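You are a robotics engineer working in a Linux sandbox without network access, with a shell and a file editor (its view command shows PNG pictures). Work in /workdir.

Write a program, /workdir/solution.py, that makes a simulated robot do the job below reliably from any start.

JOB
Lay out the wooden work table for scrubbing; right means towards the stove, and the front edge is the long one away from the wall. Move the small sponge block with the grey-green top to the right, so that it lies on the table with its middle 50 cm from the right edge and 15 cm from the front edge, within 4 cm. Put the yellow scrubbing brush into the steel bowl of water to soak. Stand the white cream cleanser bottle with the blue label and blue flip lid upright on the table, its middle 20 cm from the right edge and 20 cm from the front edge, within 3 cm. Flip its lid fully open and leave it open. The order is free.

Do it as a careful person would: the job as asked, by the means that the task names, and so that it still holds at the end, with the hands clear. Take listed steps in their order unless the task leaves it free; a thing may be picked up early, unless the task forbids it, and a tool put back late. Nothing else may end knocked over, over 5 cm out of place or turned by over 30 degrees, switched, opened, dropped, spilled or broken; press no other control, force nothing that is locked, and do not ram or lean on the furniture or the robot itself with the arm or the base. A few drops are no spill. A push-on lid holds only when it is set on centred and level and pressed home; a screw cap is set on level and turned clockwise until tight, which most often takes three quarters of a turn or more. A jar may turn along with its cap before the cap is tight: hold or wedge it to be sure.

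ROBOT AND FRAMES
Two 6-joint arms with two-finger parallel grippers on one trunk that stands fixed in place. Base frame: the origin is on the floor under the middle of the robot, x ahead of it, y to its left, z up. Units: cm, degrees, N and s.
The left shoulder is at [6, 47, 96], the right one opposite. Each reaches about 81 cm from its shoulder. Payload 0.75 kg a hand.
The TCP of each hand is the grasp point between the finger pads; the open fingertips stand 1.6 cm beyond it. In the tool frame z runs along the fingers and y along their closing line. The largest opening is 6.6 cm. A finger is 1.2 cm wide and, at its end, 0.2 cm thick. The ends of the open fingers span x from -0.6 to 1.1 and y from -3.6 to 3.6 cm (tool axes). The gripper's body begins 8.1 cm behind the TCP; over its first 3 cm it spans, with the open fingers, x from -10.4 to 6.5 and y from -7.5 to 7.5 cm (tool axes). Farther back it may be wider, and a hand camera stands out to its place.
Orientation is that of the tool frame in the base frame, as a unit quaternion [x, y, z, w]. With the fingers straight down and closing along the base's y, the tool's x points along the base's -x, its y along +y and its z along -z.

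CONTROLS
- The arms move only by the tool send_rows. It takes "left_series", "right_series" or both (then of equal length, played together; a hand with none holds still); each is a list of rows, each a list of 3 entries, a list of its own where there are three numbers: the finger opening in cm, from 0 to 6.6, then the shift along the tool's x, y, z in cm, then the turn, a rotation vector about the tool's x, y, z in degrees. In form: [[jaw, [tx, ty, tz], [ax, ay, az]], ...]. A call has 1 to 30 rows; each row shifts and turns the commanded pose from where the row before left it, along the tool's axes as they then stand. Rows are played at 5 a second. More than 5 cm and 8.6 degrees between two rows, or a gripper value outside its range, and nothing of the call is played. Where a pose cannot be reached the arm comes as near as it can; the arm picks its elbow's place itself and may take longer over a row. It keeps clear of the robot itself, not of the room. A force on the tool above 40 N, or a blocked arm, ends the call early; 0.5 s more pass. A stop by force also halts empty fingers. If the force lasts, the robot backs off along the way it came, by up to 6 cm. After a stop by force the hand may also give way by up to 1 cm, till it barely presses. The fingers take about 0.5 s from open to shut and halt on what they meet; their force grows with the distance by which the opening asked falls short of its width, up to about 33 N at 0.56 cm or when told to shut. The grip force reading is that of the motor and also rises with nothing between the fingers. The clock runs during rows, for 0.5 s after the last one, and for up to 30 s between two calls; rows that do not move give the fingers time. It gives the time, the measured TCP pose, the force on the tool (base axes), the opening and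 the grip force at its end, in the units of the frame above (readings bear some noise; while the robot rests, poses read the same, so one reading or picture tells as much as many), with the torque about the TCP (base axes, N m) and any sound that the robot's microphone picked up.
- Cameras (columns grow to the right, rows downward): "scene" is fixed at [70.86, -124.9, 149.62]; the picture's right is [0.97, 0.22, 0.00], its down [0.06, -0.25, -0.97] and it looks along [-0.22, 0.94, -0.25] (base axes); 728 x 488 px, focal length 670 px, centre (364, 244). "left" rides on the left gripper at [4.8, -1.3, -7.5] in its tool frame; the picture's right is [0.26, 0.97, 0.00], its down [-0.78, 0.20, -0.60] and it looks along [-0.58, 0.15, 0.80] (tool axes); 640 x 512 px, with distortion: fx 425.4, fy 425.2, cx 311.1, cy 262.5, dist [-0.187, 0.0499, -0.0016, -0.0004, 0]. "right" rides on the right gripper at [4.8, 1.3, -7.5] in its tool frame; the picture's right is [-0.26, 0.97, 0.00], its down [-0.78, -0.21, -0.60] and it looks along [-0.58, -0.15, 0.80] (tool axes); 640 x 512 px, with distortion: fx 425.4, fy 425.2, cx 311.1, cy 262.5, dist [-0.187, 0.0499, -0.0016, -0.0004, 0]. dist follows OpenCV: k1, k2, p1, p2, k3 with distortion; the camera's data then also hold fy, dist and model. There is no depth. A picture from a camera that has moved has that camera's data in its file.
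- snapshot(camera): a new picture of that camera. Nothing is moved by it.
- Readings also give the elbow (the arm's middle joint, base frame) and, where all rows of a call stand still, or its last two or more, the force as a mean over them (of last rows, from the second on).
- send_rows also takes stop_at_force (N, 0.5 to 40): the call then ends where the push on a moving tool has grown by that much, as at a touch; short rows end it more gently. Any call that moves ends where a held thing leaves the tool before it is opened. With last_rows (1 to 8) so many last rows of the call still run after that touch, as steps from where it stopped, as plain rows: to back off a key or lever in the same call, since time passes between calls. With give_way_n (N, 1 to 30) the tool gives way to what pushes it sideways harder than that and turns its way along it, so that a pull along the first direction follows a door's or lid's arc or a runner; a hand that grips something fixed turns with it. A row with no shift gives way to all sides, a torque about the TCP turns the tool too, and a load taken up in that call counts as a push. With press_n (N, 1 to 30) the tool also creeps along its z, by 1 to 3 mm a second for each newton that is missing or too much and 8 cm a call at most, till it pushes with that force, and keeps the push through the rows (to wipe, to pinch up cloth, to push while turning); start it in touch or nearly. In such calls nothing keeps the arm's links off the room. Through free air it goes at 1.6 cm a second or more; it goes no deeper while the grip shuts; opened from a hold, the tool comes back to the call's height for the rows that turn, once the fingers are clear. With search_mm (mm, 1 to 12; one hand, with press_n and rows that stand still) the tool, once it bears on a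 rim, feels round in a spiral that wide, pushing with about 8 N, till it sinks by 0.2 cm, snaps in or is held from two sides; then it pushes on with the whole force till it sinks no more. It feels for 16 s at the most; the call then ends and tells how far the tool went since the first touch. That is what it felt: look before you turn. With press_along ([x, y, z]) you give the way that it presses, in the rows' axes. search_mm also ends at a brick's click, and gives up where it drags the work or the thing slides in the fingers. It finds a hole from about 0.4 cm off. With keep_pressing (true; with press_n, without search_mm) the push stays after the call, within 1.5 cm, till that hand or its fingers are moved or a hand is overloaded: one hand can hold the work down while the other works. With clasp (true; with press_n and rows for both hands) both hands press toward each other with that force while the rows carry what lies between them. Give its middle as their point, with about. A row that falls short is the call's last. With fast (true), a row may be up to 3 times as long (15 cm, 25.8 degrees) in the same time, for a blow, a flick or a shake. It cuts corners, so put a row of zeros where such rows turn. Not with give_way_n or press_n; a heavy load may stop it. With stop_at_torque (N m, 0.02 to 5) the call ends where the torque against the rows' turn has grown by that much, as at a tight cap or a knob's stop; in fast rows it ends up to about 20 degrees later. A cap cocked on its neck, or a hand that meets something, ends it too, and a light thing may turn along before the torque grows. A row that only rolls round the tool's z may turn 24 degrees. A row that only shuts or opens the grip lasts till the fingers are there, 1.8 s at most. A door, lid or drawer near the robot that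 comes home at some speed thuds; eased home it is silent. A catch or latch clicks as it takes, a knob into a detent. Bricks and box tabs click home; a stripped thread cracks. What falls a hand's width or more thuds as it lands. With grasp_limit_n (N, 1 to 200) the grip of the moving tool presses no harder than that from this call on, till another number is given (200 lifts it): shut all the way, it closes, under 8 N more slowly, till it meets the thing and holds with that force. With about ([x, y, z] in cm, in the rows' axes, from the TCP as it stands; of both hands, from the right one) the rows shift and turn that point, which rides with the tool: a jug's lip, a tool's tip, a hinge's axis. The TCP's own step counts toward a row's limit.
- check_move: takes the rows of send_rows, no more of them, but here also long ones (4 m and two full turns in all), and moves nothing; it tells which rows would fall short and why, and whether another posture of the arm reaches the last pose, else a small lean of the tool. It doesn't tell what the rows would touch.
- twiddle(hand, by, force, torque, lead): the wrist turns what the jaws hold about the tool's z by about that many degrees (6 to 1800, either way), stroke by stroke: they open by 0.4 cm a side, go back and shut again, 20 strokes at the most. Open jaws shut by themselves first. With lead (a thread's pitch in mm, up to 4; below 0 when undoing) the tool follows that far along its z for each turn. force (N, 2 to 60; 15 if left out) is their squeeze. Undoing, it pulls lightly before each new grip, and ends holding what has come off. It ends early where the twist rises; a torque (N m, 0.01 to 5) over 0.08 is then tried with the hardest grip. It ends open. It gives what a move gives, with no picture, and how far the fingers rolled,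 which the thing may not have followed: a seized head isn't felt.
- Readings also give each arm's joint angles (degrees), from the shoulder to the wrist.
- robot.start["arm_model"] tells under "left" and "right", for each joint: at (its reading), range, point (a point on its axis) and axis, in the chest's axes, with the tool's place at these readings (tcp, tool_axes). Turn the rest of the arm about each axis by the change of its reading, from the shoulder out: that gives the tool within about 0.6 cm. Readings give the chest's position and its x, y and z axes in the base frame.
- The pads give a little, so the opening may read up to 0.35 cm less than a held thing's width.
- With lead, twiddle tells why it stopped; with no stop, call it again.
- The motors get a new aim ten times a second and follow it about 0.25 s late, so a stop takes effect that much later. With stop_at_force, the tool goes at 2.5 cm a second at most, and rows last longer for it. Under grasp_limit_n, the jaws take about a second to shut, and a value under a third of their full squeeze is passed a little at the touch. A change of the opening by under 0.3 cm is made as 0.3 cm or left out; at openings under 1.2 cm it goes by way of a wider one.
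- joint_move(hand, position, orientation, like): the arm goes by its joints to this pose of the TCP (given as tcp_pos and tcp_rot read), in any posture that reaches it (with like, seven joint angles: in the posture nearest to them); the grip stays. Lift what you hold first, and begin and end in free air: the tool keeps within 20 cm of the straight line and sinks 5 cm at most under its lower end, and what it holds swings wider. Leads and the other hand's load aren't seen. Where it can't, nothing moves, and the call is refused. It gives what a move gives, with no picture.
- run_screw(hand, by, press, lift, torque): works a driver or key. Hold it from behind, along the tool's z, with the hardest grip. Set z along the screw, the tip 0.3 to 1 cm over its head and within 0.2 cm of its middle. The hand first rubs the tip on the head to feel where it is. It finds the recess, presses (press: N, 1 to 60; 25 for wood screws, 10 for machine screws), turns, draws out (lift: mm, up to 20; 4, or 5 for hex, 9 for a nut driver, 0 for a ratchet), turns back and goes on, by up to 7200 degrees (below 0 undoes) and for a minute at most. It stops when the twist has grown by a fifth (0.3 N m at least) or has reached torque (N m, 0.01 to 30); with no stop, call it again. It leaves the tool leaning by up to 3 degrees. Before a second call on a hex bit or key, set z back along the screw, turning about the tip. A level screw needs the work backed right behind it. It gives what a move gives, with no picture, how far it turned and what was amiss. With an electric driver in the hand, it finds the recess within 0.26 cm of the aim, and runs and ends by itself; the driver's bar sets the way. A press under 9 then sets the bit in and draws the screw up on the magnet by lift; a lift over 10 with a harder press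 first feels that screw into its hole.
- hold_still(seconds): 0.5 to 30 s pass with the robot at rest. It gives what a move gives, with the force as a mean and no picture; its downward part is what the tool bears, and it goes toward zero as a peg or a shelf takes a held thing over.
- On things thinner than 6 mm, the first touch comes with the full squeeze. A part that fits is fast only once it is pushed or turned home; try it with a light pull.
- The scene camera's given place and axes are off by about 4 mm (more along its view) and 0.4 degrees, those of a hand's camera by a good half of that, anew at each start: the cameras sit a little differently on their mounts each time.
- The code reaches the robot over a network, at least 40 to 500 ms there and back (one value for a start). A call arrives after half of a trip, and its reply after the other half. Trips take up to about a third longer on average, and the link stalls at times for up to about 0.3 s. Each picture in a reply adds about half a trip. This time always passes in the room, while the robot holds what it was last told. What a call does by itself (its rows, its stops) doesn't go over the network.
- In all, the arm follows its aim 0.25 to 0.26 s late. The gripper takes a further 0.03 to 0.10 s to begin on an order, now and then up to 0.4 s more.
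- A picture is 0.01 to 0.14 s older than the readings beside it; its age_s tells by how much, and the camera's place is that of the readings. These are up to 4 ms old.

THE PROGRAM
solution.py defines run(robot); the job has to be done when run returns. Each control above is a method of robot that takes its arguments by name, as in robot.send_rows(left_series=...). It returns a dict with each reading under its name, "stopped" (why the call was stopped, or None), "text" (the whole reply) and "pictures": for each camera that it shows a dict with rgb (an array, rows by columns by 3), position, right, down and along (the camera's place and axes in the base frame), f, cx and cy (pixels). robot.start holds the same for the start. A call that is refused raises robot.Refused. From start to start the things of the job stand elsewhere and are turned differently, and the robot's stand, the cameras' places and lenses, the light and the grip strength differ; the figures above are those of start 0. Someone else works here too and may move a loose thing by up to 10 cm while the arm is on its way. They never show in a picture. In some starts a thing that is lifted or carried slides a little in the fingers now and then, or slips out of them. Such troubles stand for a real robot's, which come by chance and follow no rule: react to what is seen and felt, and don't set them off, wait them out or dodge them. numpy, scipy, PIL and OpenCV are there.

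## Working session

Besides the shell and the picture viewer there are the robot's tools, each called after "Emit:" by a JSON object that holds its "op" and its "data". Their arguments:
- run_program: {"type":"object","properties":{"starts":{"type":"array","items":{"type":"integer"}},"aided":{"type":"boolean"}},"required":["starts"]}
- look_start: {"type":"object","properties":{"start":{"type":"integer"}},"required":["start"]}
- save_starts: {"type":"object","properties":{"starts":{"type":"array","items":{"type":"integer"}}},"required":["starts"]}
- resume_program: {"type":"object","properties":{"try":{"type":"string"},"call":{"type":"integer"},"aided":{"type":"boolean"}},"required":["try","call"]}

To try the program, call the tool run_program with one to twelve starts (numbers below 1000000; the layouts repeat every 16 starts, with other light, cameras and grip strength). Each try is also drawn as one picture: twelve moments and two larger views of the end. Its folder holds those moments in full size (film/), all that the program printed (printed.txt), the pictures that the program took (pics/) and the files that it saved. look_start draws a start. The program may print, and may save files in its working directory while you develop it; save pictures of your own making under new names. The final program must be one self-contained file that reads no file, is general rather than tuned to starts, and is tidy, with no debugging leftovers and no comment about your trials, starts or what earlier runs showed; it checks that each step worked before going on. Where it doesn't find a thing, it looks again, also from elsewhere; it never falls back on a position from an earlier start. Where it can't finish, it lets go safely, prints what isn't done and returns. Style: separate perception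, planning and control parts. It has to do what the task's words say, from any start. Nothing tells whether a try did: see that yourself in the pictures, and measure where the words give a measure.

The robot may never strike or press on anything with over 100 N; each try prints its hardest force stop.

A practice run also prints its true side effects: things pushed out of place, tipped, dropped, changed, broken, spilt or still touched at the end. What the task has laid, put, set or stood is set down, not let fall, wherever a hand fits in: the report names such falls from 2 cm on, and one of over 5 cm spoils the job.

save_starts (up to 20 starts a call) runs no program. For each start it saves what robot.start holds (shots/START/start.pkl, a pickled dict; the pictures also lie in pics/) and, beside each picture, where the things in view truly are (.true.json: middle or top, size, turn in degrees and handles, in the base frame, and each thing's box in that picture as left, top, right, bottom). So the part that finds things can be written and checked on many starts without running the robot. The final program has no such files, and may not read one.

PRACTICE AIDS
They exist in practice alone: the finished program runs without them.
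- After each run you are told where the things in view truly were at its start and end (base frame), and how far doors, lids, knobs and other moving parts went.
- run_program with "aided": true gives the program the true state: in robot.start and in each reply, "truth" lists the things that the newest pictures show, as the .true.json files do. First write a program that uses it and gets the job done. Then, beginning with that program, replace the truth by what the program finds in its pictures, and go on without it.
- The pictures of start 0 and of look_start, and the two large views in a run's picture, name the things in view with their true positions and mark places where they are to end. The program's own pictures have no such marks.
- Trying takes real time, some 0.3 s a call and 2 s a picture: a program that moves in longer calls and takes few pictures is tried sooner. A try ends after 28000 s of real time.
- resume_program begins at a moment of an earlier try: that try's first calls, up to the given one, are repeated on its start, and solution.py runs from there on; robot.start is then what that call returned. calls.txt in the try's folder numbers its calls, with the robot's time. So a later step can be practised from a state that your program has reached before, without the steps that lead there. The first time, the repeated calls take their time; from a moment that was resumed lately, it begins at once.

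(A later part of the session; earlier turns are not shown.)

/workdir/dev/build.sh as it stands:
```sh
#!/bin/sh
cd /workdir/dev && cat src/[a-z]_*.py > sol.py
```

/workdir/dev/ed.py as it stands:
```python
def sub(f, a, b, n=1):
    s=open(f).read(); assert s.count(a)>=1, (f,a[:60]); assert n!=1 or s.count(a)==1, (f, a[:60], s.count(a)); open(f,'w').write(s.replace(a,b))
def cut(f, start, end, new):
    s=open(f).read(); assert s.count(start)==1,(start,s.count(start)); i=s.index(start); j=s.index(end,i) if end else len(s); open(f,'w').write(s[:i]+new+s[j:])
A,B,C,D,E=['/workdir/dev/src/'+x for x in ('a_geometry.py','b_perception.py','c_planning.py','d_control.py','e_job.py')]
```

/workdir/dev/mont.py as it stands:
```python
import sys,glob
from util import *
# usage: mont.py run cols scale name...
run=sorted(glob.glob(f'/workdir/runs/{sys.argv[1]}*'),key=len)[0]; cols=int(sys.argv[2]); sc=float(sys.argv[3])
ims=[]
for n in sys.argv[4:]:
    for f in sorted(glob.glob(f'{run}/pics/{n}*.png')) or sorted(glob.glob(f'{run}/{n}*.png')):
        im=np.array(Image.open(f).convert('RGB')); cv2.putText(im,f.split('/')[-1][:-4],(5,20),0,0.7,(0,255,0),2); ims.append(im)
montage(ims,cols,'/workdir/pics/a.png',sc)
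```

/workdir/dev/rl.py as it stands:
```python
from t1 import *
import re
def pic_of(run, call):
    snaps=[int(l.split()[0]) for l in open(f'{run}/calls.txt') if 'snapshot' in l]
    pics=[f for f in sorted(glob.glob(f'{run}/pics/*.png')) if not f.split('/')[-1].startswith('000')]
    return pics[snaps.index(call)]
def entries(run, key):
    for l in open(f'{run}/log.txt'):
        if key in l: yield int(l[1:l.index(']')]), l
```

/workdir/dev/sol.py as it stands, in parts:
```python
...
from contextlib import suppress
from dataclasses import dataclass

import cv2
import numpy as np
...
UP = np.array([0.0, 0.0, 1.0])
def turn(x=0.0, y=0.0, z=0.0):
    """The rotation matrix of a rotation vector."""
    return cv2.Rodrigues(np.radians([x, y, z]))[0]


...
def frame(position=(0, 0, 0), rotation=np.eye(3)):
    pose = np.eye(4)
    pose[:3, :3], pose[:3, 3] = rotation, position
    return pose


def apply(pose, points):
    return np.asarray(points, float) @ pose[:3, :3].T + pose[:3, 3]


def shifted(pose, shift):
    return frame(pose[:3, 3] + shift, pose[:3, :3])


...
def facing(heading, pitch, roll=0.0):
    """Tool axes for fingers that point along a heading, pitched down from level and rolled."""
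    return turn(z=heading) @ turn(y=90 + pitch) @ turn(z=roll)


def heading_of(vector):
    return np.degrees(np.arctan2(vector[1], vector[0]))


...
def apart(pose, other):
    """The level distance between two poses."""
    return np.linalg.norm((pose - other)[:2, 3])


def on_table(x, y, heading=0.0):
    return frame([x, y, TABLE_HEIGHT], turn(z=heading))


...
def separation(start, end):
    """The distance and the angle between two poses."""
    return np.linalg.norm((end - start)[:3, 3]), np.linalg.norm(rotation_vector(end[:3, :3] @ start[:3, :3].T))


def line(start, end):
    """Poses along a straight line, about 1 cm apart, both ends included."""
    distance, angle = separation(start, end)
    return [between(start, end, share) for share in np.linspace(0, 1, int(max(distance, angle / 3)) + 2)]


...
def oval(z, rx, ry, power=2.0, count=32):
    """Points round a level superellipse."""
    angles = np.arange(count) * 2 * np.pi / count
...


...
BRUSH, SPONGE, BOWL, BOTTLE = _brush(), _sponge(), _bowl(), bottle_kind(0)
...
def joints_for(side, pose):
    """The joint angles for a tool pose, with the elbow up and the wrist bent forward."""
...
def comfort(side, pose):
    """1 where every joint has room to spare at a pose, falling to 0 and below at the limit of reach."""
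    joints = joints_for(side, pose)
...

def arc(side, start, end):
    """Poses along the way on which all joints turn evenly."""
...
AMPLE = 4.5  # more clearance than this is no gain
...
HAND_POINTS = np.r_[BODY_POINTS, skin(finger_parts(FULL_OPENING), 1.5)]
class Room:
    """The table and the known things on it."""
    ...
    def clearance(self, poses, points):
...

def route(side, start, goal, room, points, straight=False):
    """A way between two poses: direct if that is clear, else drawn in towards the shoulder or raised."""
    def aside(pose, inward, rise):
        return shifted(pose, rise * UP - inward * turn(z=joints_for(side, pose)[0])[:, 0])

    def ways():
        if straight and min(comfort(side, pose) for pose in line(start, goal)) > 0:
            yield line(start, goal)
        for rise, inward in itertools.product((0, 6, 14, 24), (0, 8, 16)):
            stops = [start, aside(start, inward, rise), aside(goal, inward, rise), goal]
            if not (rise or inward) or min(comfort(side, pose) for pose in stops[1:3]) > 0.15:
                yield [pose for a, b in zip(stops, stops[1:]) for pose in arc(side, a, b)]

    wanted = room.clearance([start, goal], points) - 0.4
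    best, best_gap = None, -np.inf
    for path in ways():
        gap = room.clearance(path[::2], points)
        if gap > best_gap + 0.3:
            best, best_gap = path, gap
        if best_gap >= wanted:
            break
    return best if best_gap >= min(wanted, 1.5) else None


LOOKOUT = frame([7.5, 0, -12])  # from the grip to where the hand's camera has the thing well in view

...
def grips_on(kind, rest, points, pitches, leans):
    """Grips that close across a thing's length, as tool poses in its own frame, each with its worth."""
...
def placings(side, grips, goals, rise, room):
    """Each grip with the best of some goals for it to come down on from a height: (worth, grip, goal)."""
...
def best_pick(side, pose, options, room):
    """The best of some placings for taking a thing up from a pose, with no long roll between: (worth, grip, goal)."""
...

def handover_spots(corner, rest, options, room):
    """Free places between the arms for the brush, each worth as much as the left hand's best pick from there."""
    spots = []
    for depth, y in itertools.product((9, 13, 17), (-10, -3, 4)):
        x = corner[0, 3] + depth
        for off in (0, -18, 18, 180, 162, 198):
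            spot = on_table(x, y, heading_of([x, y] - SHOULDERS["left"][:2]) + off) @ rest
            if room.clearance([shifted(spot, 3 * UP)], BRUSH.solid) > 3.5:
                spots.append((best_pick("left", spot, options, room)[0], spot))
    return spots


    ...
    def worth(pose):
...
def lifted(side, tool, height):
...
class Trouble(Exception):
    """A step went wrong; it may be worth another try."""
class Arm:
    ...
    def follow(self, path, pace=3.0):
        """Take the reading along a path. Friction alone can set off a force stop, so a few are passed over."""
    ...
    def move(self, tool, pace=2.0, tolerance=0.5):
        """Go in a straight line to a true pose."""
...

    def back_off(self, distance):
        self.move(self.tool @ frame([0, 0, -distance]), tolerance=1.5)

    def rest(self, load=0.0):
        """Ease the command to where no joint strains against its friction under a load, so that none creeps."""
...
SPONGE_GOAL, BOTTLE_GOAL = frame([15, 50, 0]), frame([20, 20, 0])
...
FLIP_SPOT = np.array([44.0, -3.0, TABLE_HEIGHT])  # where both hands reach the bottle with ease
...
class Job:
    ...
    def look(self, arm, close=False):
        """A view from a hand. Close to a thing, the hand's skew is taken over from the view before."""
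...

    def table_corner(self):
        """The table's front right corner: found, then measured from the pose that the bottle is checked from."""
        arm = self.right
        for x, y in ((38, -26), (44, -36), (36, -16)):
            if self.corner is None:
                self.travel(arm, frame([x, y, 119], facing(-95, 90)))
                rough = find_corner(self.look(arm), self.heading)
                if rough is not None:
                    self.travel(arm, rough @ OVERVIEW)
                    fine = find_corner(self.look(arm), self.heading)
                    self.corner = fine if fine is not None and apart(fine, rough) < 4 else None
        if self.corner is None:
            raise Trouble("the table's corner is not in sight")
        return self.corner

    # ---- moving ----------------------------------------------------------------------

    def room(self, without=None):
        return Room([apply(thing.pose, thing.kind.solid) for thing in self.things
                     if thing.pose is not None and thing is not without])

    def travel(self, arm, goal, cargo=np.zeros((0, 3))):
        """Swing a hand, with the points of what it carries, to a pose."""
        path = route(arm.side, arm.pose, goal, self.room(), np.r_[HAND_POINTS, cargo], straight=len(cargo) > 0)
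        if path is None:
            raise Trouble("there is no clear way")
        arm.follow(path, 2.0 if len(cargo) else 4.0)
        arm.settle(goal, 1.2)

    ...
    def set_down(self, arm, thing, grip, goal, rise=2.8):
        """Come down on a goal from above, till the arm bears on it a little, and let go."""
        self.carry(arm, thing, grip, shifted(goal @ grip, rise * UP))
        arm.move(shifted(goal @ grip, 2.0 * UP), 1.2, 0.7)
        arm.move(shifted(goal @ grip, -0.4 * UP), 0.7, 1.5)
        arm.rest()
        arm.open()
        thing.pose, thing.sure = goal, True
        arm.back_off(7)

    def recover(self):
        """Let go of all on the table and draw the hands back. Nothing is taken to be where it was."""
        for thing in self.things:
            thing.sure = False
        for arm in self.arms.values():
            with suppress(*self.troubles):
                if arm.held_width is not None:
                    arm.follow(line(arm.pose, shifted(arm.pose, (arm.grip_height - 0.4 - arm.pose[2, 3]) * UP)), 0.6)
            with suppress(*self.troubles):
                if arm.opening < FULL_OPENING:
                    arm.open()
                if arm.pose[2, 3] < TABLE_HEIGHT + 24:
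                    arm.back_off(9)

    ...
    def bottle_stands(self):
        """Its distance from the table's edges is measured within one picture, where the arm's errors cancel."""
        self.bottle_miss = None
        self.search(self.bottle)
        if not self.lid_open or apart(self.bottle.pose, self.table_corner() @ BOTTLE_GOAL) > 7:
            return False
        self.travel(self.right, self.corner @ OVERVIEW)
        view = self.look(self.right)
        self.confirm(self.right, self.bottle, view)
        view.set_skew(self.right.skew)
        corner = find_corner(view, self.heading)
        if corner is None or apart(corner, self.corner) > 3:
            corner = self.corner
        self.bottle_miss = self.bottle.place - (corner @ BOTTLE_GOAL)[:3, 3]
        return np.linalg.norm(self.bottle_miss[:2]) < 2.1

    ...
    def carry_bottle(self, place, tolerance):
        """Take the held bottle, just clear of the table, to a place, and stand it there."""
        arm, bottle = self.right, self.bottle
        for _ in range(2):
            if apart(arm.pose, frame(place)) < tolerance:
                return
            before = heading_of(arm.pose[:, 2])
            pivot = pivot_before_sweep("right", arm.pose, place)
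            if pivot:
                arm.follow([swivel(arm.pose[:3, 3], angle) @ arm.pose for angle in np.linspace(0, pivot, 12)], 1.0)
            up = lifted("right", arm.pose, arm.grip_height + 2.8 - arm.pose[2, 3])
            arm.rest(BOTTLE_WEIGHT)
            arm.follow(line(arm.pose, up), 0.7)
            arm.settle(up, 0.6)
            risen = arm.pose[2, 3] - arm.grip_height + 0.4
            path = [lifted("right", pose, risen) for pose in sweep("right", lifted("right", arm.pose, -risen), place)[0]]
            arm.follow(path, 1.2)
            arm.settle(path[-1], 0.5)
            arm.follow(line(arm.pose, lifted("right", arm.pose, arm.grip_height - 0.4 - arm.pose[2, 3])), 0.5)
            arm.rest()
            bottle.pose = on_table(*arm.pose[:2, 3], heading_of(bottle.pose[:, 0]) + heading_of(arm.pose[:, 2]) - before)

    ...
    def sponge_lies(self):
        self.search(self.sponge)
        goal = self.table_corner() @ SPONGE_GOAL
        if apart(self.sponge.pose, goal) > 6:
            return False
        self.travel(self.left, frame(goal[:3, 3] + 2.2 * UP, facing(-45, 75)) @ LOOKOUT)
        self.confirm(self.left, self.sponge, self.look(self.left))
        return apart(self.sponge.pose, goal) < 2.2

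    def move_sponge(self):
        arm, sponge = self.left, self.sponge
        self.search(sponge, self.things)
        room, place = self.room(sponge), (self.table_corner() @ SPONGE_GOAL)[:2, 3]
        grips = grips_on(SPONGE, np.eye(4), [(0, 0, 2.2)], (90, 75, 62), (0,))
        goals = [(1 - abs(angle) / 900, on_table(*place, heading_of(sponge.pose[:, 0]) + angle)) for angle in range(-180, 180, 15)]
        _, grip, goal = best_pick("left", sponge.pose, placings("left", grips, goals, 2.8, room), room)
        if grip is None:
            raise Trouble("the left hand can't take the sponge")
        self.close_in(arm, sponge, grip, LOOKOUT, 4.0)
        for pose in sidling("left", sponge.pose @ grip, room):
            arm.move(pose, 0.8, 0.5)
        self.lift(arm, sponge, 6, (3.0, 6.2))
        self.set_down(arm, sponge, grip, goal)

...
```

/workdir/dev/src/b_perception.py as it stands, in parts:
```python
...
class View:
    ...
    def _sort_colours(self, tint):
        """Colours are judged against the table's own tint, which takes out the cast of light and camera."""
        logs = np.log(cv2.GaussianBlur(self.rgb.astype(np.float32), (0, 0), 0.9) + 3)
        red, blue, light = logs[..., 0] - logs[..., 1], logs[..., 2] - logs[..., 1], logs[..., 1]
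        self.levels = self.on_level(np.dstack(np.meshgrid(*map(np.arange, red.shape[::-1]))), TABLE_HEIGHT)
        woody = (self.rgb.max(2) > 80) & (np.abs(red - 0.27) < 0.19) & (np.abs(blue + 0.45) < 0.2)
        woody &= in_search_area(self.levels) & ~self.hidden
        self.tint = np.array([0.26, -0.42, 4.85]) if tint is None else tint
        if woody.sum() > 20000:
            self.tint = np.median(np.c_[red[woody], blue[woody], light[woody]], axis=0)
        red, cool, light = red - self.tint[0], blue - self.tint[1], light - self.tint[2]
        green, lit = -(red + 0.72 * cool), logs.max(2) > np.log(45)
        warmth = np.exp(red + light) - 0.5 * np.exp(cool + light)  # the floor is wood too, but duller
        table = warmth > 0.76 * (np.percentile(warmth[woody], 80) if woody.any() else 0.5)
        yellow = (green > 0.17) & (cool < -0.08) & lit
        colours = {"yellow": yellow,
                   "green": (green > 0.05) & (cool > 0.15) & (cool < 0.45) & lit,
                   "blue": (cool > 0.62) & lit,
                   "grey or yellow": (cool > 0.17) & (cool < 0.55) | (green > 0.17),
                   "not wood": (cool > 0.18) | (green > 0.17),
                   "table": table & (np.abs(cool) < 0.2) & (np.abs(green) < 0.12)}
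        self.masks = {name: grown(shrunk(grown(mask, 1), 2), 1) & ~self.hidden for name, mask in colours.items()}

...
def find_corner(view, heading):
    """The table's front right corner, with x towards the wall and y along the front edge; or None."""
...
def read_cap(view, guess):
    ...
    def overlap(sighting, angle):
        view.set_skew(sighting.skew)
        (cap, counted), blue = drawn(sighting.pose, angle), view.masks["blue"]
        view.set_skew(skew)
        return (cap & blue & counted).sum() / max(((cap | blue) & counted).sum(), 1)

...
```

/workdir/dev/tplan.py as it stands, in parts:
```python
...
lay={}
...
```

```bash
cd /workdir/dev; sed -n '/\[13\]/,/\[45\]/p' ../runs/018_start19/log.txt | cut -c1-220; sed -n '/\[88\]/,/\[108\]/p' ../runs/018_start11/log.txt | cut -c1-220;  python - <<'EOF'
from tplan import *
for s,(brush,bottle,bowl,sponge,corner) in lay.items():
    g=corner@SPONGE_GOAL; b=corner@BOTTLE_GOAL
    print(s,'sponge goal-bowl %.1f'%apart(g,bowl),'sponge start-bowl %.1f'%apart(sponge,bowl),'flip-bowl %.1f'%apart(frame(FLIP_SPOT),bowl),'bottle-bowl %.1f'%apart(bottle,bowl),'brush-bottle %.1f'%apart(brush,bottle))
EOF
```

```text
[13] route right to [ 42.5 -28.9 106.4] n51 gap 4.5 zmax 134 (0.0s)
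[15] confirm brush 0.94 [ 48.6 -21.1  90.5] h-113 t0 skew [-0.4  0.2 -1.4] true [49.1, -20.4, 94.2] -113.0 tilt 0
[17]     right move [ 47.8 -20.8 101.6] err [ 0.1  0.2 -0.2] q [14. 83. -0. 64.] w 6.6
[18] fit brush 0.95 [ 48.7 -20.6  90.7] h-114 t0  skew [ 0.2  0.9 -1.3] true [49.1, -20.4, 94.2] -113.0 tilt 0
[19]     right move [ 47.8 -20.5 101.8] err [-0.  -0.1 -0.1] q [14. 82. -2. 64.] w 6.6
[22]     right move [ 49.1 -19.6  97.8] err [0.  0.1 0.1] q [18. 84. -2. 58.] w 6.6
[23]     right close [ 49.2 -19.6  98.1]  q [18. 84. -2. 58.] w 2.61
[25]     right move [ 49.2 -19.6 101. ] err [ 0. -0.  0.] q [17. 80. -3. 63.] w 2.59
[25] route right to [37.6 -9.3 99.8] n42 gap 1.8 zmax 101 (0.1s)
[27]     right move [37.6 -9.4 98.5] err [-0.  -0.1 -0.5] q [20. 80. 16. 71.] w 2.59
[29] STOP stopped in row 2 (right hand): the force on the tool passed its limit at 40 N (the readings are from after the stop); the commanded pose is now the me
[30]     right _realign [37.7 -9.1 98.1]  q [18. 83. 17. 66.] w 2.59
[32]     right move [37.7 -9.1 98.1] err [0.1 0.2 1.5] q [19. 82. 17. 67.] w 2.59
[33]     right rest [37.7 -9.1 98.1]  q [19. 82. 17. 67.] w 2.59
[34]     right open [37.7 -9.2 98.1]  q [19. 82. 17. 67.] w 6.58
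[35]     right move [ 37.9 -11.7 104.2] err [-0.  -0.1 -0.5] q [15. 76. 16. 78.] w 6.58
[35] best_pick left 0.29 at [35.7 -7.6 96.9] head -42 pitch 42 x [ 0.5 -0.5  0.7] -> at [66.  20.4 99.6] head -12 pitch 42 x [ 0.7 -0.1  0.7] (0.0s)
[35] route right to [ 30. -47. 116.] n33 gap 4.5 zmax 116 (0.0s)
[36] route left to [ 32.8  -4.9 110.5] n52 gap 4.5 zmax 116 (0.0s)
[38] confirm brush 0.99 [38.8 -9.3 89.8] h-42 t0 skew [-1.   0.6  0.2] true [38.4, -9.5, 94.2] -42.0 tilt 0
[41]     left move [33.5 -4.7 99.8] err [-0.2 -0.1  0. ] q [21. 86. 35. 34.] w 6.6
[42] fit brush 0.99 [38.7 -9.5 89.9] h-43 t0  skew [-1.8  0.5  0.4] true [38.4, -9.5, 94.2] -42.0 tilt 0
[45]     left move [33.7 -4.9 99.8] err [ 0.1 -0.  -0.1] q [21. 85. 34. 35.] w 6.6
[88] confirm bottle 0.71 [ 45.  -16.8  91.1] h32 t0 skew [ 0.3  1.1 -1.7] true [45.1, -16.9, 100.3] -57.0 tilt 0 lid 150.0
[88] find_corner [ 23.9 -37.6  90. ] h-0 t0 (0.0s)
[88] == bottle_stands True [1.  1.  1.1]
[88] == sponge_lies
[88] == sponge_lies False 
[88] == move_sponge
[88] best_pick left 0.84 at [40.3 48.7 92.6] head 84 pitch 62 x [-0.1 -0.9 -0.5] -> at [39.7 13.5 92.2] head 39 pitch 62 x [-0.7 -0.6 -0.5] (0.0s)
[88] route right to [ 30. -47. 116.] n46 gap 4.5 zmax 134 (0.0s)
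[89] route left to [39.1 36.5 99.3] n36 gap 3.3 zmax 116 (0.0s)
[91] confirm sponge 0.98 [41.2 48.2 90.6] h84 t0 skew [-1.4 -1.4  0.5] true [41.0, 48.5, 91.4]  tilt 
[92]     left move [40.9 46.3 96.3] err [-0.1  0.  -0. ] q [  4. 109.  30.  76.] w 6.59
[93] fit sponge 0.99 [41.1 48.4 90.6] h84 t0  skew [-0.6 -2.1  0.4] true [41.0, 48.5, 91.4]  tilt 
[94]     left move [40.8 46.5 96. ] err [-0.1 -0.  -0.3] q [  5. 109.  28.  76.] w 6.59
[95]     left move [42.9 46.2 96.3] err [-0.  -0.  -0.2] q [ 24.  84.  22. 104.] w 6.59
[96]     left move [42.9 47.5 93.6] err [-0.1  0.  -0.4] q [25. 87. 23. 99.] w 6.59
[97]     left move [40.7 47.6 93.8] err [-0.1 -0.1 -0.3] q [21. 93. 23. 97.] w 6.59
[98]     left move [38.9 48.5 92.8] err [-0.2 -0.   0. ] q [  3. 117.  30.  68.] w 6.59
[99]     left close [39.  48.4 92.8]  q [  3. 117.  30.  68.] w 4.49
[100]     left move [38.8 48.4 95.2] err [-0.2 -0.  -0.4] q [  1. 115.  29.  73.] w 4.49
[100] route left to [39.7 13.5 95. ] n36 gap 0.1 zmax 95 (0.0s)
[102]     left move [39.5 13.6 93.6] err [-0.2  0.1 -0.6] q [27. 79. 27. 80.] w 4.17
[103]     left move [39.7 13.6 92.1] err [-0.   0.1  0.3] q [28. 81. 28. 77.] w 4.17
[104]     left rest [39.7 13.6 92.1]  q [28. 81. 28. 77.] w 4.17
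[105]     left open [39.7 13.6 92. ]  q [28. 81. 28. 77.] w 6.55
[106]     left move [36.7 11.5 97.9] err [-0.4 -0.  -0.3] q [26. 73. 26. 88.] w 6.59
[106] == sponge_lies
[106] route left to [ 32.4  20.8 101.8] n31 gap 3.7 zmax 102 (0.0s)
[108] confirm sponge 0.98 [38.9 14.1 89.8] h35 t0 skew [-2.   0.8  1.7] true [39.5, 13.0, 91.4]  tilt 
0 sponge goal-bowl 32.0 sponge start-bowl 35.1 flip-bowl 37.6 bottle-bowl 31.3 brush-bottle 21.8
1 sponge goal-bowl 26.7 sponge start-bowl 27.2 flip-bowl 35.8 bottle-bowl 29.7 brush-bottle 30.0
2 sponge goal-bowl 22.1 sponge start-bowl 32.0 flip-bowl 29.2 bottle-bowl 25.1 brush-bottle 20.6
3 sponge goal-bowl 28.8 sponge start-bowl 33.6 flip-bowl 34.7 bottle-bowl 32.2 brush-bottle 14.1
4 sponge goal-bowl 27.5 sponge start-bowl 27.9 flip-bowl 34.8 bottle-bowl 34.0 brush-bottle 13.9
5 sponge goal-bowl 18.1 sponge start-bowl 27.3 flip-bowl 28.5 bottle-bowl 26.2 brush-bottle 22.2
6 sponge goal-bowl 27.4 sponge start-bowl 36.5 flip-bowl 35.4 bottle-bowl 26.2 brush-bottle 23.0
7 sponge goal-bowl 25.1 sponge start-bowl 24.5 flip-bowl 35.5 bottle-bowl 31.4 brush-bottle 24.7
8 sponge goal-bowl 19.5 sponge start-bowl 32.7 flip-bowl 26.4 bottle-bowl 21.5 brush-bottle 19.2
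9 sponge goal-bowl 27.7 sponge start-bowl 29.3 flip-bowl 35.8 bottle-bowl 32.6 brush-bottle 28.0
10 sponge goal-bowl 26.6 sponge start-bowl 32.9 flip-bowl 32.6 bottle-bowl 25.9 brush-bottle 23.3
11 sponge goal-bowl 14.5 sponge start-bowl 31.5 flip-bowl 23.4 bottle-bowl 19.2 brush-bottle 15.5
12 sponge goal-bowl 19.0 sponge start-bowl 31.3 flip-bowl 25.5 bottle-bowl 21.6 brush-bottle 11.2
13 sponge goal-bowl 28.0 sponge start-bowl 35.0 flip-bowl 33.4 bottle-bowl 25.5 brush-bottle 21.2
14 sponge goal-bowl 16.9 sponge start-bowl 29.1 flip-bowl 26.6 bottle-bowl 23.0 brush-bottle 18.1
15 sponge goal-bowl 30.2 sponge start-bowl 33.6 flip-bowl 32.6 bottle-bowl 27.8 brush-bottle 17.1
```

```bash
cd /workdir/dev; sed -n '/\[84\]/,/\[101\]/p' ../runs/018_start1/log.txt | cut -c1-220; sed -n '/\[144\]/,/\[155\]/p' ../runs/018_start1/log.txt | cut -c1-220; for s in 0 1 2 4 7 8 9 10 11 13 15 19; do echo -n "$s: "; grep -E "right (close|rest|open)" ../runs/018_start$s/log.txt | awk '{gsub(/\[ +/,"["); printf "%s:%s ", substr($3,1,1), $6}'; echo; done; cat ../runs/018_start1/printed.txt
```

```text
[84] confirm bottle 0.93 [51.7 -1.1 92.6] h-3 t0 skew [-6.3 -4.8  2.8] true [50.1, 0.7, 100.3] -90.0 tilt 0 lid -0.0
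[87]     right move [ 51.4  -7.6 106.1] err [ 0.  -0.1 -0.1] q [30. 83. 98. 61.] w 6.54
[88] fit bottle 0.94 [52.7 -1.5 92.3] h-2 t0  skew [-6.2 -5.3  2.9] true [50.1, 0.7, 100.3] -90.0 tilt 0 lid -0.0
[90]     right move [ 52.7  -7.9 105.7] err [ 0.2 -0.1 -0.3] q [32. 79. 96. 63.] w 6.54
[94]     right move [ 52.9  -1.6 104.9] err [ 0.1 -0.1  0.1] q [39. 69. 97. 56.] w 6.54
[95]     right close [ 52.9  -1.5 105. ]  q [39. 69. 97. 56.] w 4.48
[96]     right rest [ 52.9  -1.5 105. ]  q [39. 69. 97. 56.] w 4.48
[96] == carry_bottle
[96] pivot_before_sweep 0 (0.2s)
[97]     right rest [ 52.8  -1.5 105. ]  q [39. 69. 96. 56.] w 4.48
[101]     right rest [ 44.7  -3.1 105.5]  q [38. 68. 87. 80.] w 4.48
[144] == carry_bottle
[144] pivot_before_sweep 0 (0.2s)
[145]     right rest [ 44.8  -3.  105.2]  q [38. 67. 86. 80.] w 4.44
[149]     right rest [ 41.9 -15.2 105.1]  q [ 38.  66.  73. 110.] w 4.44
[150]     right open [ 41.9 -15.2 105. ]  q [ 38.  66.  73. 110.] w 6.61
[151]     right move [ 48.2 -21.2 107.3] err [ 0.2 -0.  -0.6] q [ 49.  41.  78. 121.] w 6.61
[151] == bottle_stands
[151] route right to [ 27.5 -31.2 133.7] n58 gap 2.0 zmax 134 (0.0s)
[154] confirm bottle 0.90 [ 39.9 -15.4  90.4] h53 t0 skew [-4.9 -4.9 -0.8] true [40.6, -15.6, 100.3] -34.0 tilt 0 lid 150.0
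[154] find_corner [ 23.7 -37.4  90. ] h-0 t0 (0.0s)
[154] == bottle_stands True [-1.5 -0.4  0.4]
[154] == sponge_lies
[154] == sponge_lies False 
[154] == move_sponge
[154] best_pick left 1.00 at [40.4 49.3 91.6] head -118 pitch 90 x [-0.1 -1.   0. ] -> at [36.4 14.9 92.2] head 85 pitch 90 x [-0.1 -1.  -0. ] (0.0s)
[154] route right to [ 30. -47. 116.] n48 gap 4.5 zmax 133 (0.0s)
[155] route left to [ 39.7  41.8 104.2] n29 gap 4.5 zmax 116 (0.0s)
0: c:101.8] r:101.8] r:101.8] r:101.7] o:101.6] c:101.6] r:101.6] r:101.6] r:101.8] o:101.7] 
1: c:97.2] r:97.3] o:97.3] c:105. r:105. r:105. r:105.5] o:105.3] c:105.3] r:105.3] o:105.3] c:105.2] r:105.2] r:105.2] r:105.1] o:105. 
2: c:102.7] r:102.7] r:102.7] r:102.8] o:102.6] c:102.6] r:102.6] r:102.6] r:102.8] o:102.6] 
4: c:96.5] r:96.7] o:96.6] c:103. r:103. r:103. r:103.1] o:103. c:103. r:103. r:103. r:103.1] o:103. 
7: c:96.6] r:96.6] o:96.6] c:101.3] r:101.3] r:101.3] r:101.2] o:100.2] c:101.7] r:101.7] o:101.6] c:101.6] r:101.6] r:101.6] r:101.7] o:101.6] c:103.2] r:103.2] r:103.2] r:104.9] o:104.8] c:103.5] r:103.5] r:103.5] r:103.5] o:103.3] 
8: c:96. r:96.9] o:96.9] c:102.5] r:102.5] r:102.5] r:102.6] o:102.5] c:102.5] r:102.5] r:102.5] r:102.7] o:102.6] 
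9: c:96.7] r:96.7] o:96.6] c:102.3] r:102.3] r:102.3] r:102.3] o:101.1] c:102.5] r:102.5] o:102.4] c:102.4] r:102.4] r:102.4] r:102.5] o:102.5] 
10: c:96.6] r:96.5] o:96.5] c:102.4] r:102.4] r:102.4] r:102.5] o:102.3] c:102.3] r:102.3] r:102.3] r:102.5] o:102.3] 
11: c:103.1] r:103.1] r:103.1] r:103.9] o:103.8] c:103.8] r:103.8] r:103.8] r:104.5] o:104.5] 
13: c:97.8] r:97.7] o:97.6] c:103.4] r:103.3] r:103.3] r:103.5] o:103.5] c:103.5] r:103.5] r:103.5] r:103.6] o:103.6] 
15: c:96.4] r:96.7] o:96.7] c:101.6] r:101.6] r:101.6] r:101.6] o:101.5] c:101.5] r:101.5] r:101.5] r:101.8] o:101.8] 
19: c:98.1] r:98.1] o:98.1] c:103.2] r:103.2] r:103.2] r:103.3] o:103.2] c:103.2] r:103.3] r:103.3] r:103.3] o:103.3] 
brush: the bowl is not where it was
The table is laid out.
```

```bash
cd /workdir/dev; cat > e2.py <<'EOF'
from ed import *
# perception
sub(B,'''                   "blue": (cool > 0.62) & lit,''','''                   "blue": (cool > np.where(lit, 0.62, 0.78)) & (logs.max(2) > np.log(30)),''')
sub(B,'''        return (cap & blue & counted).sum() / max(((cap | blue) & counted).sum(), 1)''',
'''        unproven = 0.4 * (cap & view.hidden).sum()
        return (cap & blue & counted).sum() / max(((cap | blue) & counted).sum() + unproven, 1)''')
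# planning
cut(C,'def route(','LOOKOUT =','''def route(side, start, goal, room, points, laden=False):
    """A way between two poses: direct if that is clear, else drawn in towards the shoulder or raised; or None.

    A load is kept low and near the straight line, so that it has no long way to fall.
    """
    def aside(pose, inward, rise):
        return shifted(pose, rise * UP - inward * turn(z=joints_for(side, pose)[0])[:, 0])

    def ways():
        if laden and min(comfort(side, pose) for pose in line(start, goal)) > 0:
            yield line(start, goal)
        for rise, inward in itertools.product((0, 6, 14, 24), (0, 5, 10) if laden else (0, 8, 16)):
            stops = [start, aside(start, inward, rise), aside(goal, inward, rise), goal]
            if not (rise or inward) or min(comfort(side, pose) for pose in stops[1:3]) > 0.15:
                yield [pose for a, b in zip(stops, stops[1:]) for pose in arc(side, a, b)]

    def margin(path, enough):
        """By how much a path keeps a clearance. Near an end that lies in a tight spot, less is asked."""
        return min(room.clearance([pose], points) + 0.4
                   - min(enough, *(gap + 0.2 * separation(end, pose)[0] for end, gap in ends)) for pose in path[::2])

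    ends = [(pose, room.clearance([pose], points)) for pose in (start, goal)]
    best, best_margin = None, -np.inf
    for path in ways():
        path_margin = margin(path, 3.5 if laden else AMPLE)
        if path_margin > best_margin + 0.3:
            best, best_margin = path, path_margin
        if best_margin >= 0:
            break
    return best if margin(best, 1.5) > -0.3 else None


''')
sub(C,'''def handover_spots(''','''def sponge_goals(place, heading, room):
    """Poses for the sponge at a place, or just beside it where that is crowded, each with its worth."""
    goals = []
    for angle, (x, y) in itertools.product(range(-180, 180, 15), [(0, 0), *oval(0, 1.3, 1.3, count=6)[:, :2]]):
        goal = on_table(place[0] + x, place[1] + y, heading + angle)
        spare = min(room.clearance([shifted(goal, 2.8 * UP)], SPONGE.solid) / 3.5, 1)
        goals.append((spare * (1 - abs(angle) / 900 - np.hypot(x, y) / 8), goal))
    return goals


def handover_spots(''')
# control
sub(D,'''    def back_off(self''','''    def lower(self, floor, raised=lambda pose, rise: shifted(pose, rise * UP)):
        """Step down till something bears the load, which shows in steps that fall short, or to a least height."""
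        shortfall = 0.0
        while self.pose[2, 3] > floor + 0.2 and shortfall < 0.7:
            aim = raised(self.pose, -0.5)
            self.follow([aim], 0.7)
            shortfall = max(shortfall + self.pose[2, 3] - aim[2, 3], 0.0)
        self.rest()

    def back_off(self''')
# job
cut(E,'    def table_corner(self):','    # ---- moving','''    def table_corner(self):
        """The table's front right corner: found from afar, then measured from close by."""
        arm = self.right
        for x, y in ((38, -26), (44, -36), (36, -16)):
            if self.corner is None:
                self.travel(arm, frame([x, y, 119], facing(-95, 90)))
                rough = find_corner(self.look(arm), self.heading)
                if rough is not None:
                    self.travel(arm, rough @ frame([6, 6, 15], facing(-95, 90)))
                    fine = find_corner(self.look(arm, close=True), self.heading)
                    self.corner = fine if fine is not None and apart(fine, rough) < 4 else None
        if self.corner is None:
            raise Trouble("the table's corner is not in sight")
        return self.corner

''')
sub(E,'np.r_[HAND_POINTS, cargo], straight=len(cargo) > 0)','np.r_[HAND_POINTS, cargo], laden=len(cargo) > 0)')
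sub(E,'''        arm.move(shifted(goal @ grip, 2.0 * UP), 1.2, 0.7)
        arm.move(shifted(goal @ grip, -0.4 * UP), 0.7, 1.5)
        arm.rest()
''','''        arm.move(shifted(goal @ grip, 2.0 * UP), 1.2, 0.7)
        arm.lower((goal @ grip)[2, 3] - 0.8)
''')
sub(E,'''                    arm.follow(line(arm.pose, shifted(arm.pose, (arm.grip_height - 0.4 - arm.pose[2, 3]) * UP)), 0.6)
''','''                    arm.lower(arm.grip_height - 0.8)
''')
sub(E,'''            arm.follow(line(arm.pose, lifted("right", arm.pose, arm.grip_height - 0.4 - arm.pose[2, 3])), 0.5)
            arm.rest()
''','''            arm.follow([lifted("right", arm.pose, -0.8)], 0.5)
            arm.lower(arm.grip_height - 1.0, partial(lifted, "right"))
            arm.grip_height = arm.pose[2, 3]
''')
sub(A,'from dataclasses import dataclass\n','from dataclasses import dataclass\nfrom functools import partial\n')
sub(E,'''        if corner is None or apart(corner, self.corner) > 3:
            corner = self.corner
        self.bottle_miss = self.bottle.place - (corner @ BOTTLE_GOAL)[:3, 3]
''','''        if corner is not None and apart(corner, self.corner) < 4:
            self.corner = corner
        self.bottle_miss = self.bottle.place - (self.corner @ BOTTLE_GOAL)[:3, 3]
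''')
sub(E,'''        goals = [(1 - abs(angle) / 900, on_table(*place, heading_of(sponge.pose[:, 0]) + angle)) for angle in range(-180, 180, 15)]
''','''        goals = sponge_goals(place, heading_of(sponge.pose[:, 0]), room)
''')
sub(E,'return apart(self.sponge.pose, goal) < 2.2','return apart(self.sponge.pose, goal) < 2.6')
EOF
python e2.py; ./build.sh; cat > t14.py <<'EOF'
from tplan import *
for s,(brush,bottle,bowl,sponge,corner) in list(lay.items())[int(sys.argv[1])::2]:
    t0=time.time()
    bottle=corner@BOTTLE_GOAL
    room=Room([apply(bottle,BOTTLE.solid),apply(bowl,BOWL.solid)])
    place=(corner@SPONGE_GOAL)[:2,3]
    grips = grips_on(SPONGE, np.eye(4), [(0, 0, 2.2)], (90, 75, 62), (0,))
    goals=sponge_goals(place,85,room)
    w,grip,goal=best_pick('left',sponge,placings('left',grips,goals,2.8,room),room); t1=time.time()
    pts=np.r_[HAND_POINTS,apply(np.linalg.inv(grip),SPONGE.solid)]
    a,b=shifted(sponge@grip,2.8*UP),shifted(goal@grip,2.8*UP)
    p=route('left',a,b,room,pts,True)
    print(s,f'{w:.2f}',g(goal@grip),'shift',goal[:2,3]-place,f'goalgap {room.clearance([b],pts):.1f}', None if p is None else (len(p),f'gap {room.clearance(p,pts):.1f} xmin {min(q[0,3] for q in p):.0f} zmax {max(q[2,3] for q in p):.0f}'),f'{t1-t0:.1f}s {time.time()-t1:.1f}s',flush=True)
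EOF
(python t14.py 0 > o0.txt &) ; python t14.py 1 > o1.txt; sleep 3; cat o0.txt o1.txt
```

```text
0 1.00 at [39.  12.5 92.2] h85 p90 camup -0.0 shift [0. 0.] goalgap 4.5 (38, 'gap 4.5 xmin 39 zmax 95') 0.9s 0.0s
2 1.00 at [39.  12.5 92.2] h85 p90 camup -0.0 shift [0. 0.] goalgap 4.5 (63, 'gap 4.5 xmin 31 zmax 96') 1.0s 0.1s
4 0.90 at [44.   7.5 92.2] h-65 p75 camup -0.3 shift [0. 0.] goalgap 4.5 (38, 'gap 3.4 xmin 44 zmax 95') 0.7s 0.0s
6 0.94 at [44.  12.5 92.2] h-95 p75 camup -0.3 shift [0. 0.] goalgap 4.5 (38, 'gap 4.5 xmin 44 zmax 95') 1.1s 0.1s
8 0.91 at [39.  12.5 92.2] h55 p75 camup -0.3 shift [0. 0.] goalgap 4.5 (62, 'gap 4.5 xmin 31 zmax 96') 1.1s 0.1s
10 0.90 at [44.   7.5 92.2] h-65 p75 camup -0.3 shift [0. 0.] goalgap 4.5 (38, 'gap 4.5 xmin 44 zmax 95') 0.8s 0.0s
12 0.85 at [44.   7.5 92.2] h-20 p75 camup -0.3 shift [0. 0.] goalgap 3.9 (53, 'gap 3.5 xmin 41 zmax 95') 0.8s 0.1s
14 0.78 at [39.  12.5 92.2] h40 p75 camup -0.3 shift [0. 0.] goalgap 3.1 (64, 'gap 2.0 xmin 31 zmax 102') 1.0s 0.2s
1 1.00 at [39.  12.5 92.2] h85 p90 camup -0.0 shift [0. 0.] goalgap 4.5 (63, 'gap 4.5 xmin 31 zmax 96') 0.8s 0.1s
3 0.90 at [44.   7.5 92.2] h-65 p75 camup -0.3 shift [0. 0.] goalgap 4.5 (38, 'gap 4.5 xmin 44 zmax 95') 0.8s 0.0s
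5 0.91 at [39.  12.5 92.2] h55 p75 camup -0.3 shift [0. 0.] goalgap 3.8 (64, 'gap 2.5 xmin 31 zmax 102') 1.0s 0.2s
7 1.00 at [39.  12.5 92.2] h85 p90 camup -0.0 shift [0. 0.] goalgap 4.5 (63, 'gap 3.8 xmin 31 zmax 96') 0.7s 0.1s
9 1.00 at [39.  12.5 92.2] h85 p90 camup -0.0 shift [0. 0.] goalgap 4.5 (38, 'gap 4.0 xmin 39 zmax 95') 0.7s 0.0s
11 0.42 at [37.7 12.5 92.2] h25 p75 camup -0.3 shift [-1.3  0. ] goalgap 2.0 (61, 'gap 2.0 xmin 31 zmax 95') 1.0s 0.2s
13 1.00 at [39.  12.5 92.2] h85 p90 camup -0.0 shift [0. 0.] goalgap 4.5 (38, 'gap 4.5 xmin 39 zmax 95') 0.9s 0.0s
15 0.94 at [39.   7.5 92.2] h-95 p75 camup -0.3 shift [0. 0.] goalgap 4.5 (38, 'gap 4.5 xmin 39 zmax 95') 0.8s 0.0s
```

```bash
cd /workdir/dev; cat > e3.py <<'EOF'
from ed import *
sub(C,'''    def ways():
        if laden and min(comfort(side, pose) for pose in line(start, goal)) > 0:
            yield line(start, goal)
''','''    def leg(a, b):
        return line(a, b) if laden and min(comfort(side, pose) for pose in line(a, b)) > 0 else arc(side, a, b)

    def ways():
''')
sub(C,'for pose in arc(side, a, b)]','for pose in leg(a, b)]')
EOF
python e3.py; ./build.sh; (python t14.py 0 > o0.txt &) ; python t14.py 1 > o1.txt; sleep 3; cat o0.txt o1.txt; cat tpeek.py
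```

```text
0 1.00 at [39.  12.5 92.2] h85 p90 camup -0.0 shift [0. 0.] goalgap 4.5 (42, 'gap 4.5 xmin 39 zmax 95') 0.9s 0.0s
2 1.00 at [39.  12.5 92.2] h85 p90 camup -0.0 shift [0. 0.] goalgap 4.5 (47, 'gap 4.5 xmin 36 zmax 95') 1.1s 0.1s
4 0.90 at [44.   7.5 92.2] h-65 p75 camup -0.3 shift [0. 0.] goalgap 4.5 (42, 'gap 3.4 xmin 44 zmax 95') 0.7s 0.1s
6 0.94 at [44.  12.5 92.2] h-95 p75 camup -0.3 shift [0. 0.] goalgap 4.5 (42, 'gap 4.5 xmin 44 zmax 95') 1.1s 0.0s
8 0.91 at [39.  12.5 92.2] h55 p75 camup -0.3 shift [0. 0.] goalgap 4.5 (47, 'gap 4.0 xmin 36 zmax 95') 1.1s 0.1s
10 0.90 at [44.   7.5 92.2] h-65 p75 camup -0.3 shift [0. 0.] goalgap 4.5 (42, 'gap 4.5 xmin 44 zmax 95') 0.7s 0.0s
12 0.85 at [44.   7.5 92.2] h-20 p75 camup -0.3 shift [0. 0.] goalgap 3.9 (47, 'gap 3.9 xmin 41 zmax 95') 0.8s 0.1s
14 0.78 at [39.  12.5 92.2] h40 p75 camup -0.3 shift [0. 0.] goalgap 3.1 (54, 'gap 3.1 xmin 31 zmax 95') 1.0s 0.1s
1 1.00 at [39.  12.5 92.2] h85 p90 camup -0.0 shift [0. 0.] goalgap 4.5 (47, 'gap 4.5 xmin 36 zmax 95') 0.8s 0.1s
3 0.90 at [44.   7.5 92.2] h-65 p75 camup -0.3 shift [0. 0.] goalgap 4.5 (42, 'gap 4.5 xmin 44 zmax 95') 0.7s 0.0s
5 0.91 at [39.  12.5 92.2] h55 p75 camup -0.3 shift [0. 0.] goalgap 3.8 (55, 'gap 3.5 xmin 31 zmax 95') 1.0s 0.1s
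7 1.00 at [39.  12.5 92.2] h85 p90 camup -0.0 shift [0. 0.] goalgap 4.5 (47, 'gap 3.2 xmin 36 zmax 95') 0.8s 0.1s
9 1.00 at [39.  12.5 92.2] h85 p90 camup -0.0 shift [0. 0.] goalgap 4.5 (42, 'gap 4.0 xmin 39 zmax 95') 0.8s 0.0s
11 0.42 at [37.7 12.5 92.2] h25 p75 camup -0.3 shift [-1.3  0. ] goalgap 2.0 (55, 'gap 2.0 xmin 31 zmax 95') 1.1s 0.1s
13 1.00 at [39.  12.5 92.2] h85 p90 camup -0.0 shift [0. 0.] goalgap 4.5 (42, 'gap 4.5 xmin 39 zmax 95') 0.9s 0.0s
15 0.94 at [39.   7.5 92.2] h-95 p75 camup -0.3 shift [0. 0.] goalgap 4.5 (42, 'gap 4.5 xmin 39 zmax 95') 0.8s 0.0s
from tplan import *
from util import loadpic
base=loadpic('/workdir/start0/pics/000_left.png')
Rt=np.array([[0.256,0.967,0],[-0.776,0.205,-0.596],[-0.577,0.152,0.802]])
def fake(tool,jaw):
    p=dict(base); ax=Rt@tool[:3,:3].T; p['right'],p['down'],p['along']=ax; p['position']=apply(tool,[4.78,-1.22,-7.55])
    return View(p,None,tool,jaw)
for s,(brush,bottle,bowl,sponge,corner) in lay.items():
    room=Room([apply(bottle,BOTTLE.solid),apply(bowl,BOWL.solid),apply(sponge,SPONGE.solid)])
    grips = grips_on(BRUSH, np.eye(4), [(-1, 0, 7), (-3.6, 0, 6.9), (1.6, 0, 7)], (90, 75, 60, 50, 42), (0, -12, 12, -24, 24))
    goals = [(1.0, frame(bowl[:3,3] + SOAKING_HEIGHT * UP, turn(z=h))) for h in range(0, 360, 12)]
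    options = placings("left", grips, goals, OVER_RIM, room)
    w,grip,goal=best_pick('left',brush,options,room)
    spots=handover_spots(corner,np.eye(4),options,room); rel=''
    if w<0.55*best_of(spots)[0]:
        w,gr,spot=best_pick('right',brush,placings('right',grips,spots,2.8,room),room); brush=spot; rel=f'relay {w:.2f} gp {gr[:3,3]}'
        w,grip,goal=best_pick('left',brush,options,room)
    tool=brush@grip; v=fake(tool,2.3); cargo=apply(np.linalg.inv(grip),BRUSH.solid); v.hide([apply(tool,cargo)])
    above=shifted(goal@grip,OVER_RIM*UP)
    pk=peeking('left',v,tool,above,bowl,room,np.r_[HAND_POINTS,cargo])
    sight=v.sample("table", apply(tool @ np.linalg.inv(pk) @ bowl, RIM[None]))[1].mean()
    ob=over_bowl(bowl); v=fake(ob,6.6)
    print(s,rel,f'left {w:.2f} gp {grip[:3,3]} {g(goal@grip)} clear {room.clearance([goal@grip],HAND_POINTS):.1f} | peek {(pk-above)[:3,3]} {heading_of(pk[:,2])-heading_of(above[:,2]):.0f} sight {sight:.2f} | over {comfort("left",ob):.2f} {v.sample("table",apply(bowl,RIM[None]))[1].mean():.2f} {v.project(apply(bowl,[0,0,10]))}')
```

```bash
cd /workdir/dev; (python t13.py 0 > o0.txt &) ; python t13.py 1 > o1.txt; sleep 5; cat o0.txt o1.txt | awk '$3>1 || /start1 /' | cut -c1-130;  cat o0.txt o1.txt | awk '$3<1 {print $5,$6,$8}' | sort | uniq -c | sort -k2 | head -8
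```

```text
8_start0 75 150.0 | 0.90 150 h   1 [-0.6 -0.8 -0.8]| 0.91 150 h  -3 [-0.9 -0.7 -0.7] 5.0s
_start10 110 150.0 | 0.88 150 h   5 [1.8 0.3 1.2]| 0.88 150 h   5 [1.9 0.3 1.1] 5.8s
_start13 95 150.0 | 0.88 150 h   6 [ 0.  -0.7 -1. ]| 0.88 150 h  -0 [ 0.  -0.9 -0.6] 5.3s
_start19 105 150.0 | 0.94 150 h  -1 [-0.3 -0.4 -0.5]| 0.94 150 h   1 [-0.1 -0.4 -0.5] 3.0s
8_start4 92 150.0 | 0.92 150 h   2 [ 0.3  0.  -0.6]| 0.92 150 h   3 [ 0.3  0.1 -0.6] 5.0s
8_start8 107 150.0 | 0.92 150 h -10 [-0.2  0.6 -1.1]| 0.93 150 h   1 [ 0.2  0.2 -0.9] 3.6s
1_start0 60 150.0 | 0.90 150 h  -3 [-0.8 -0.6 -0.6]| 0.90 145 h  -0 [-0.5 -0.6 -0.7] 3.8s
8_start1 103 -0.0 | 0.89   0 h   3 [0.2 0.2 0.2]| 0.89   0 h   5 [0.2 0.2 0.2] 4.2s
8_start1 106 -0.0 | 0.96   0 h  -2 [0.7 0.1 0.2]| 0.97   0 h  -5 [ 0.7 -0.   0.3] 4.4s
8_start1 123 -0.0 | 0.97   0 h   2 [ 0.1 -0.5  0.6]| 0.97   0 h  -3 [ 0.  -0.6  0.6] 4.7s
8_start1 127 -0.0 | 0.97   0 h  -3 [ 0.4 -0.4  0.6]| 0.97   0 h  -4 [ 0.3 -0.4  0.6] 4.9s
8_start1 143 150.0 | 0.91 150 h   0 [ 0.9 -0.4  0.3]| 0.91 150 h   3 [ 1.1 -0.5  0.3] 4.8s
_start11 77 150.0 | 0.94 150 h  -5 [-0.5  0.8 -0.2]| 0.90 150 h   6 [ 0.4  0.5 -0.3] 5.5s
_start15 102 150.0 | 0.92 150 h  -2 [1.1 0.9 0.9]| 0.91 150 h   2 [1.3 0.8 0.9] 5.7s
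8_start2 73 150.0 | 0.93 150 h  -3 [-2.3 -1.1 -2. ]| 0.93 150 h  -3 [-2.2 -1.1 -2. ] 4.6s
8_start7 116 150.0 | 0.94 150 h  -9 [-1.7 -0.6 -0.9]| 0.92 150 h   1 [-0.8 -0.8 -1. ] 4.1s
8_start9 115 150.0 | 0.93 150 h   4 [ 0.2 -0.2 -0.5]| 0.93 150 h   2 [ 0.  -0.1 -0.5] 4.8s
5_start3 96 149.9 | 0.88 150 h  -2 [ 0.3  0.7 -0.5]| 0.89 150 h  -2 [ 0.4  0.7 -0.5] 3.0s
      1 0.89 0 3
      1 0.96 0 -2
      1 0.96 0 -5
      2 0.97 0 -0
      2 0.97 0 -2
      2 0.97 0 -3
      2 0.97 0 -4
      1 0.97 0 -5
```

```bash
cd /workdir/dev; python - <<'EOF'
from sol import *
np.set_printoptions(precision=2, suppress=True)
P=BRUSH.solid; h=ConvexHull(P)
for com in ([0,0,2.5],[0,0,3.3],[-0.5,0,4.0]):
    com=np.array(com); out={}
    for eq,simp in zip(h.equations,h.simplices):
        n=eq[:3]; d=-(n@com+eq[3]); out[tuple(n.round(1))]=d
    # local minima of support height over roll
    hs=[(r,-(( P-com)@turn(x=r).T)[:,2].min()) for r in range(-180,181,2)]
    print(com,[(r,round(z,2)) for i,(r,z) in enumerate(hs[1:-1],1) if z<hs[i-1][1] and z<=hs[i+1][1]])
EOF
python mont.py 018_start2 2 0.9 o016 o037
```

```text
[0.  0.  2.5] [(-114, np.float64(3.33)), (-90, np.float64(3.15)), (0, np.float64(2.5)), (90, np.float64(3.15)), (114, np.float64(3.33))]
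[0.  0.  3.3] [(-114, np.float64(3.0)), (-90, np.float64(3.15)), (0, np.float64(3.3)), (90, np.float64(3.15)), (114, np.float64(3.0))]
[-0.5  0.   4. ] [(-116, np.float64(2.7)), (0, np.float64(4.0)), (114, np.float64(2.71))]
```

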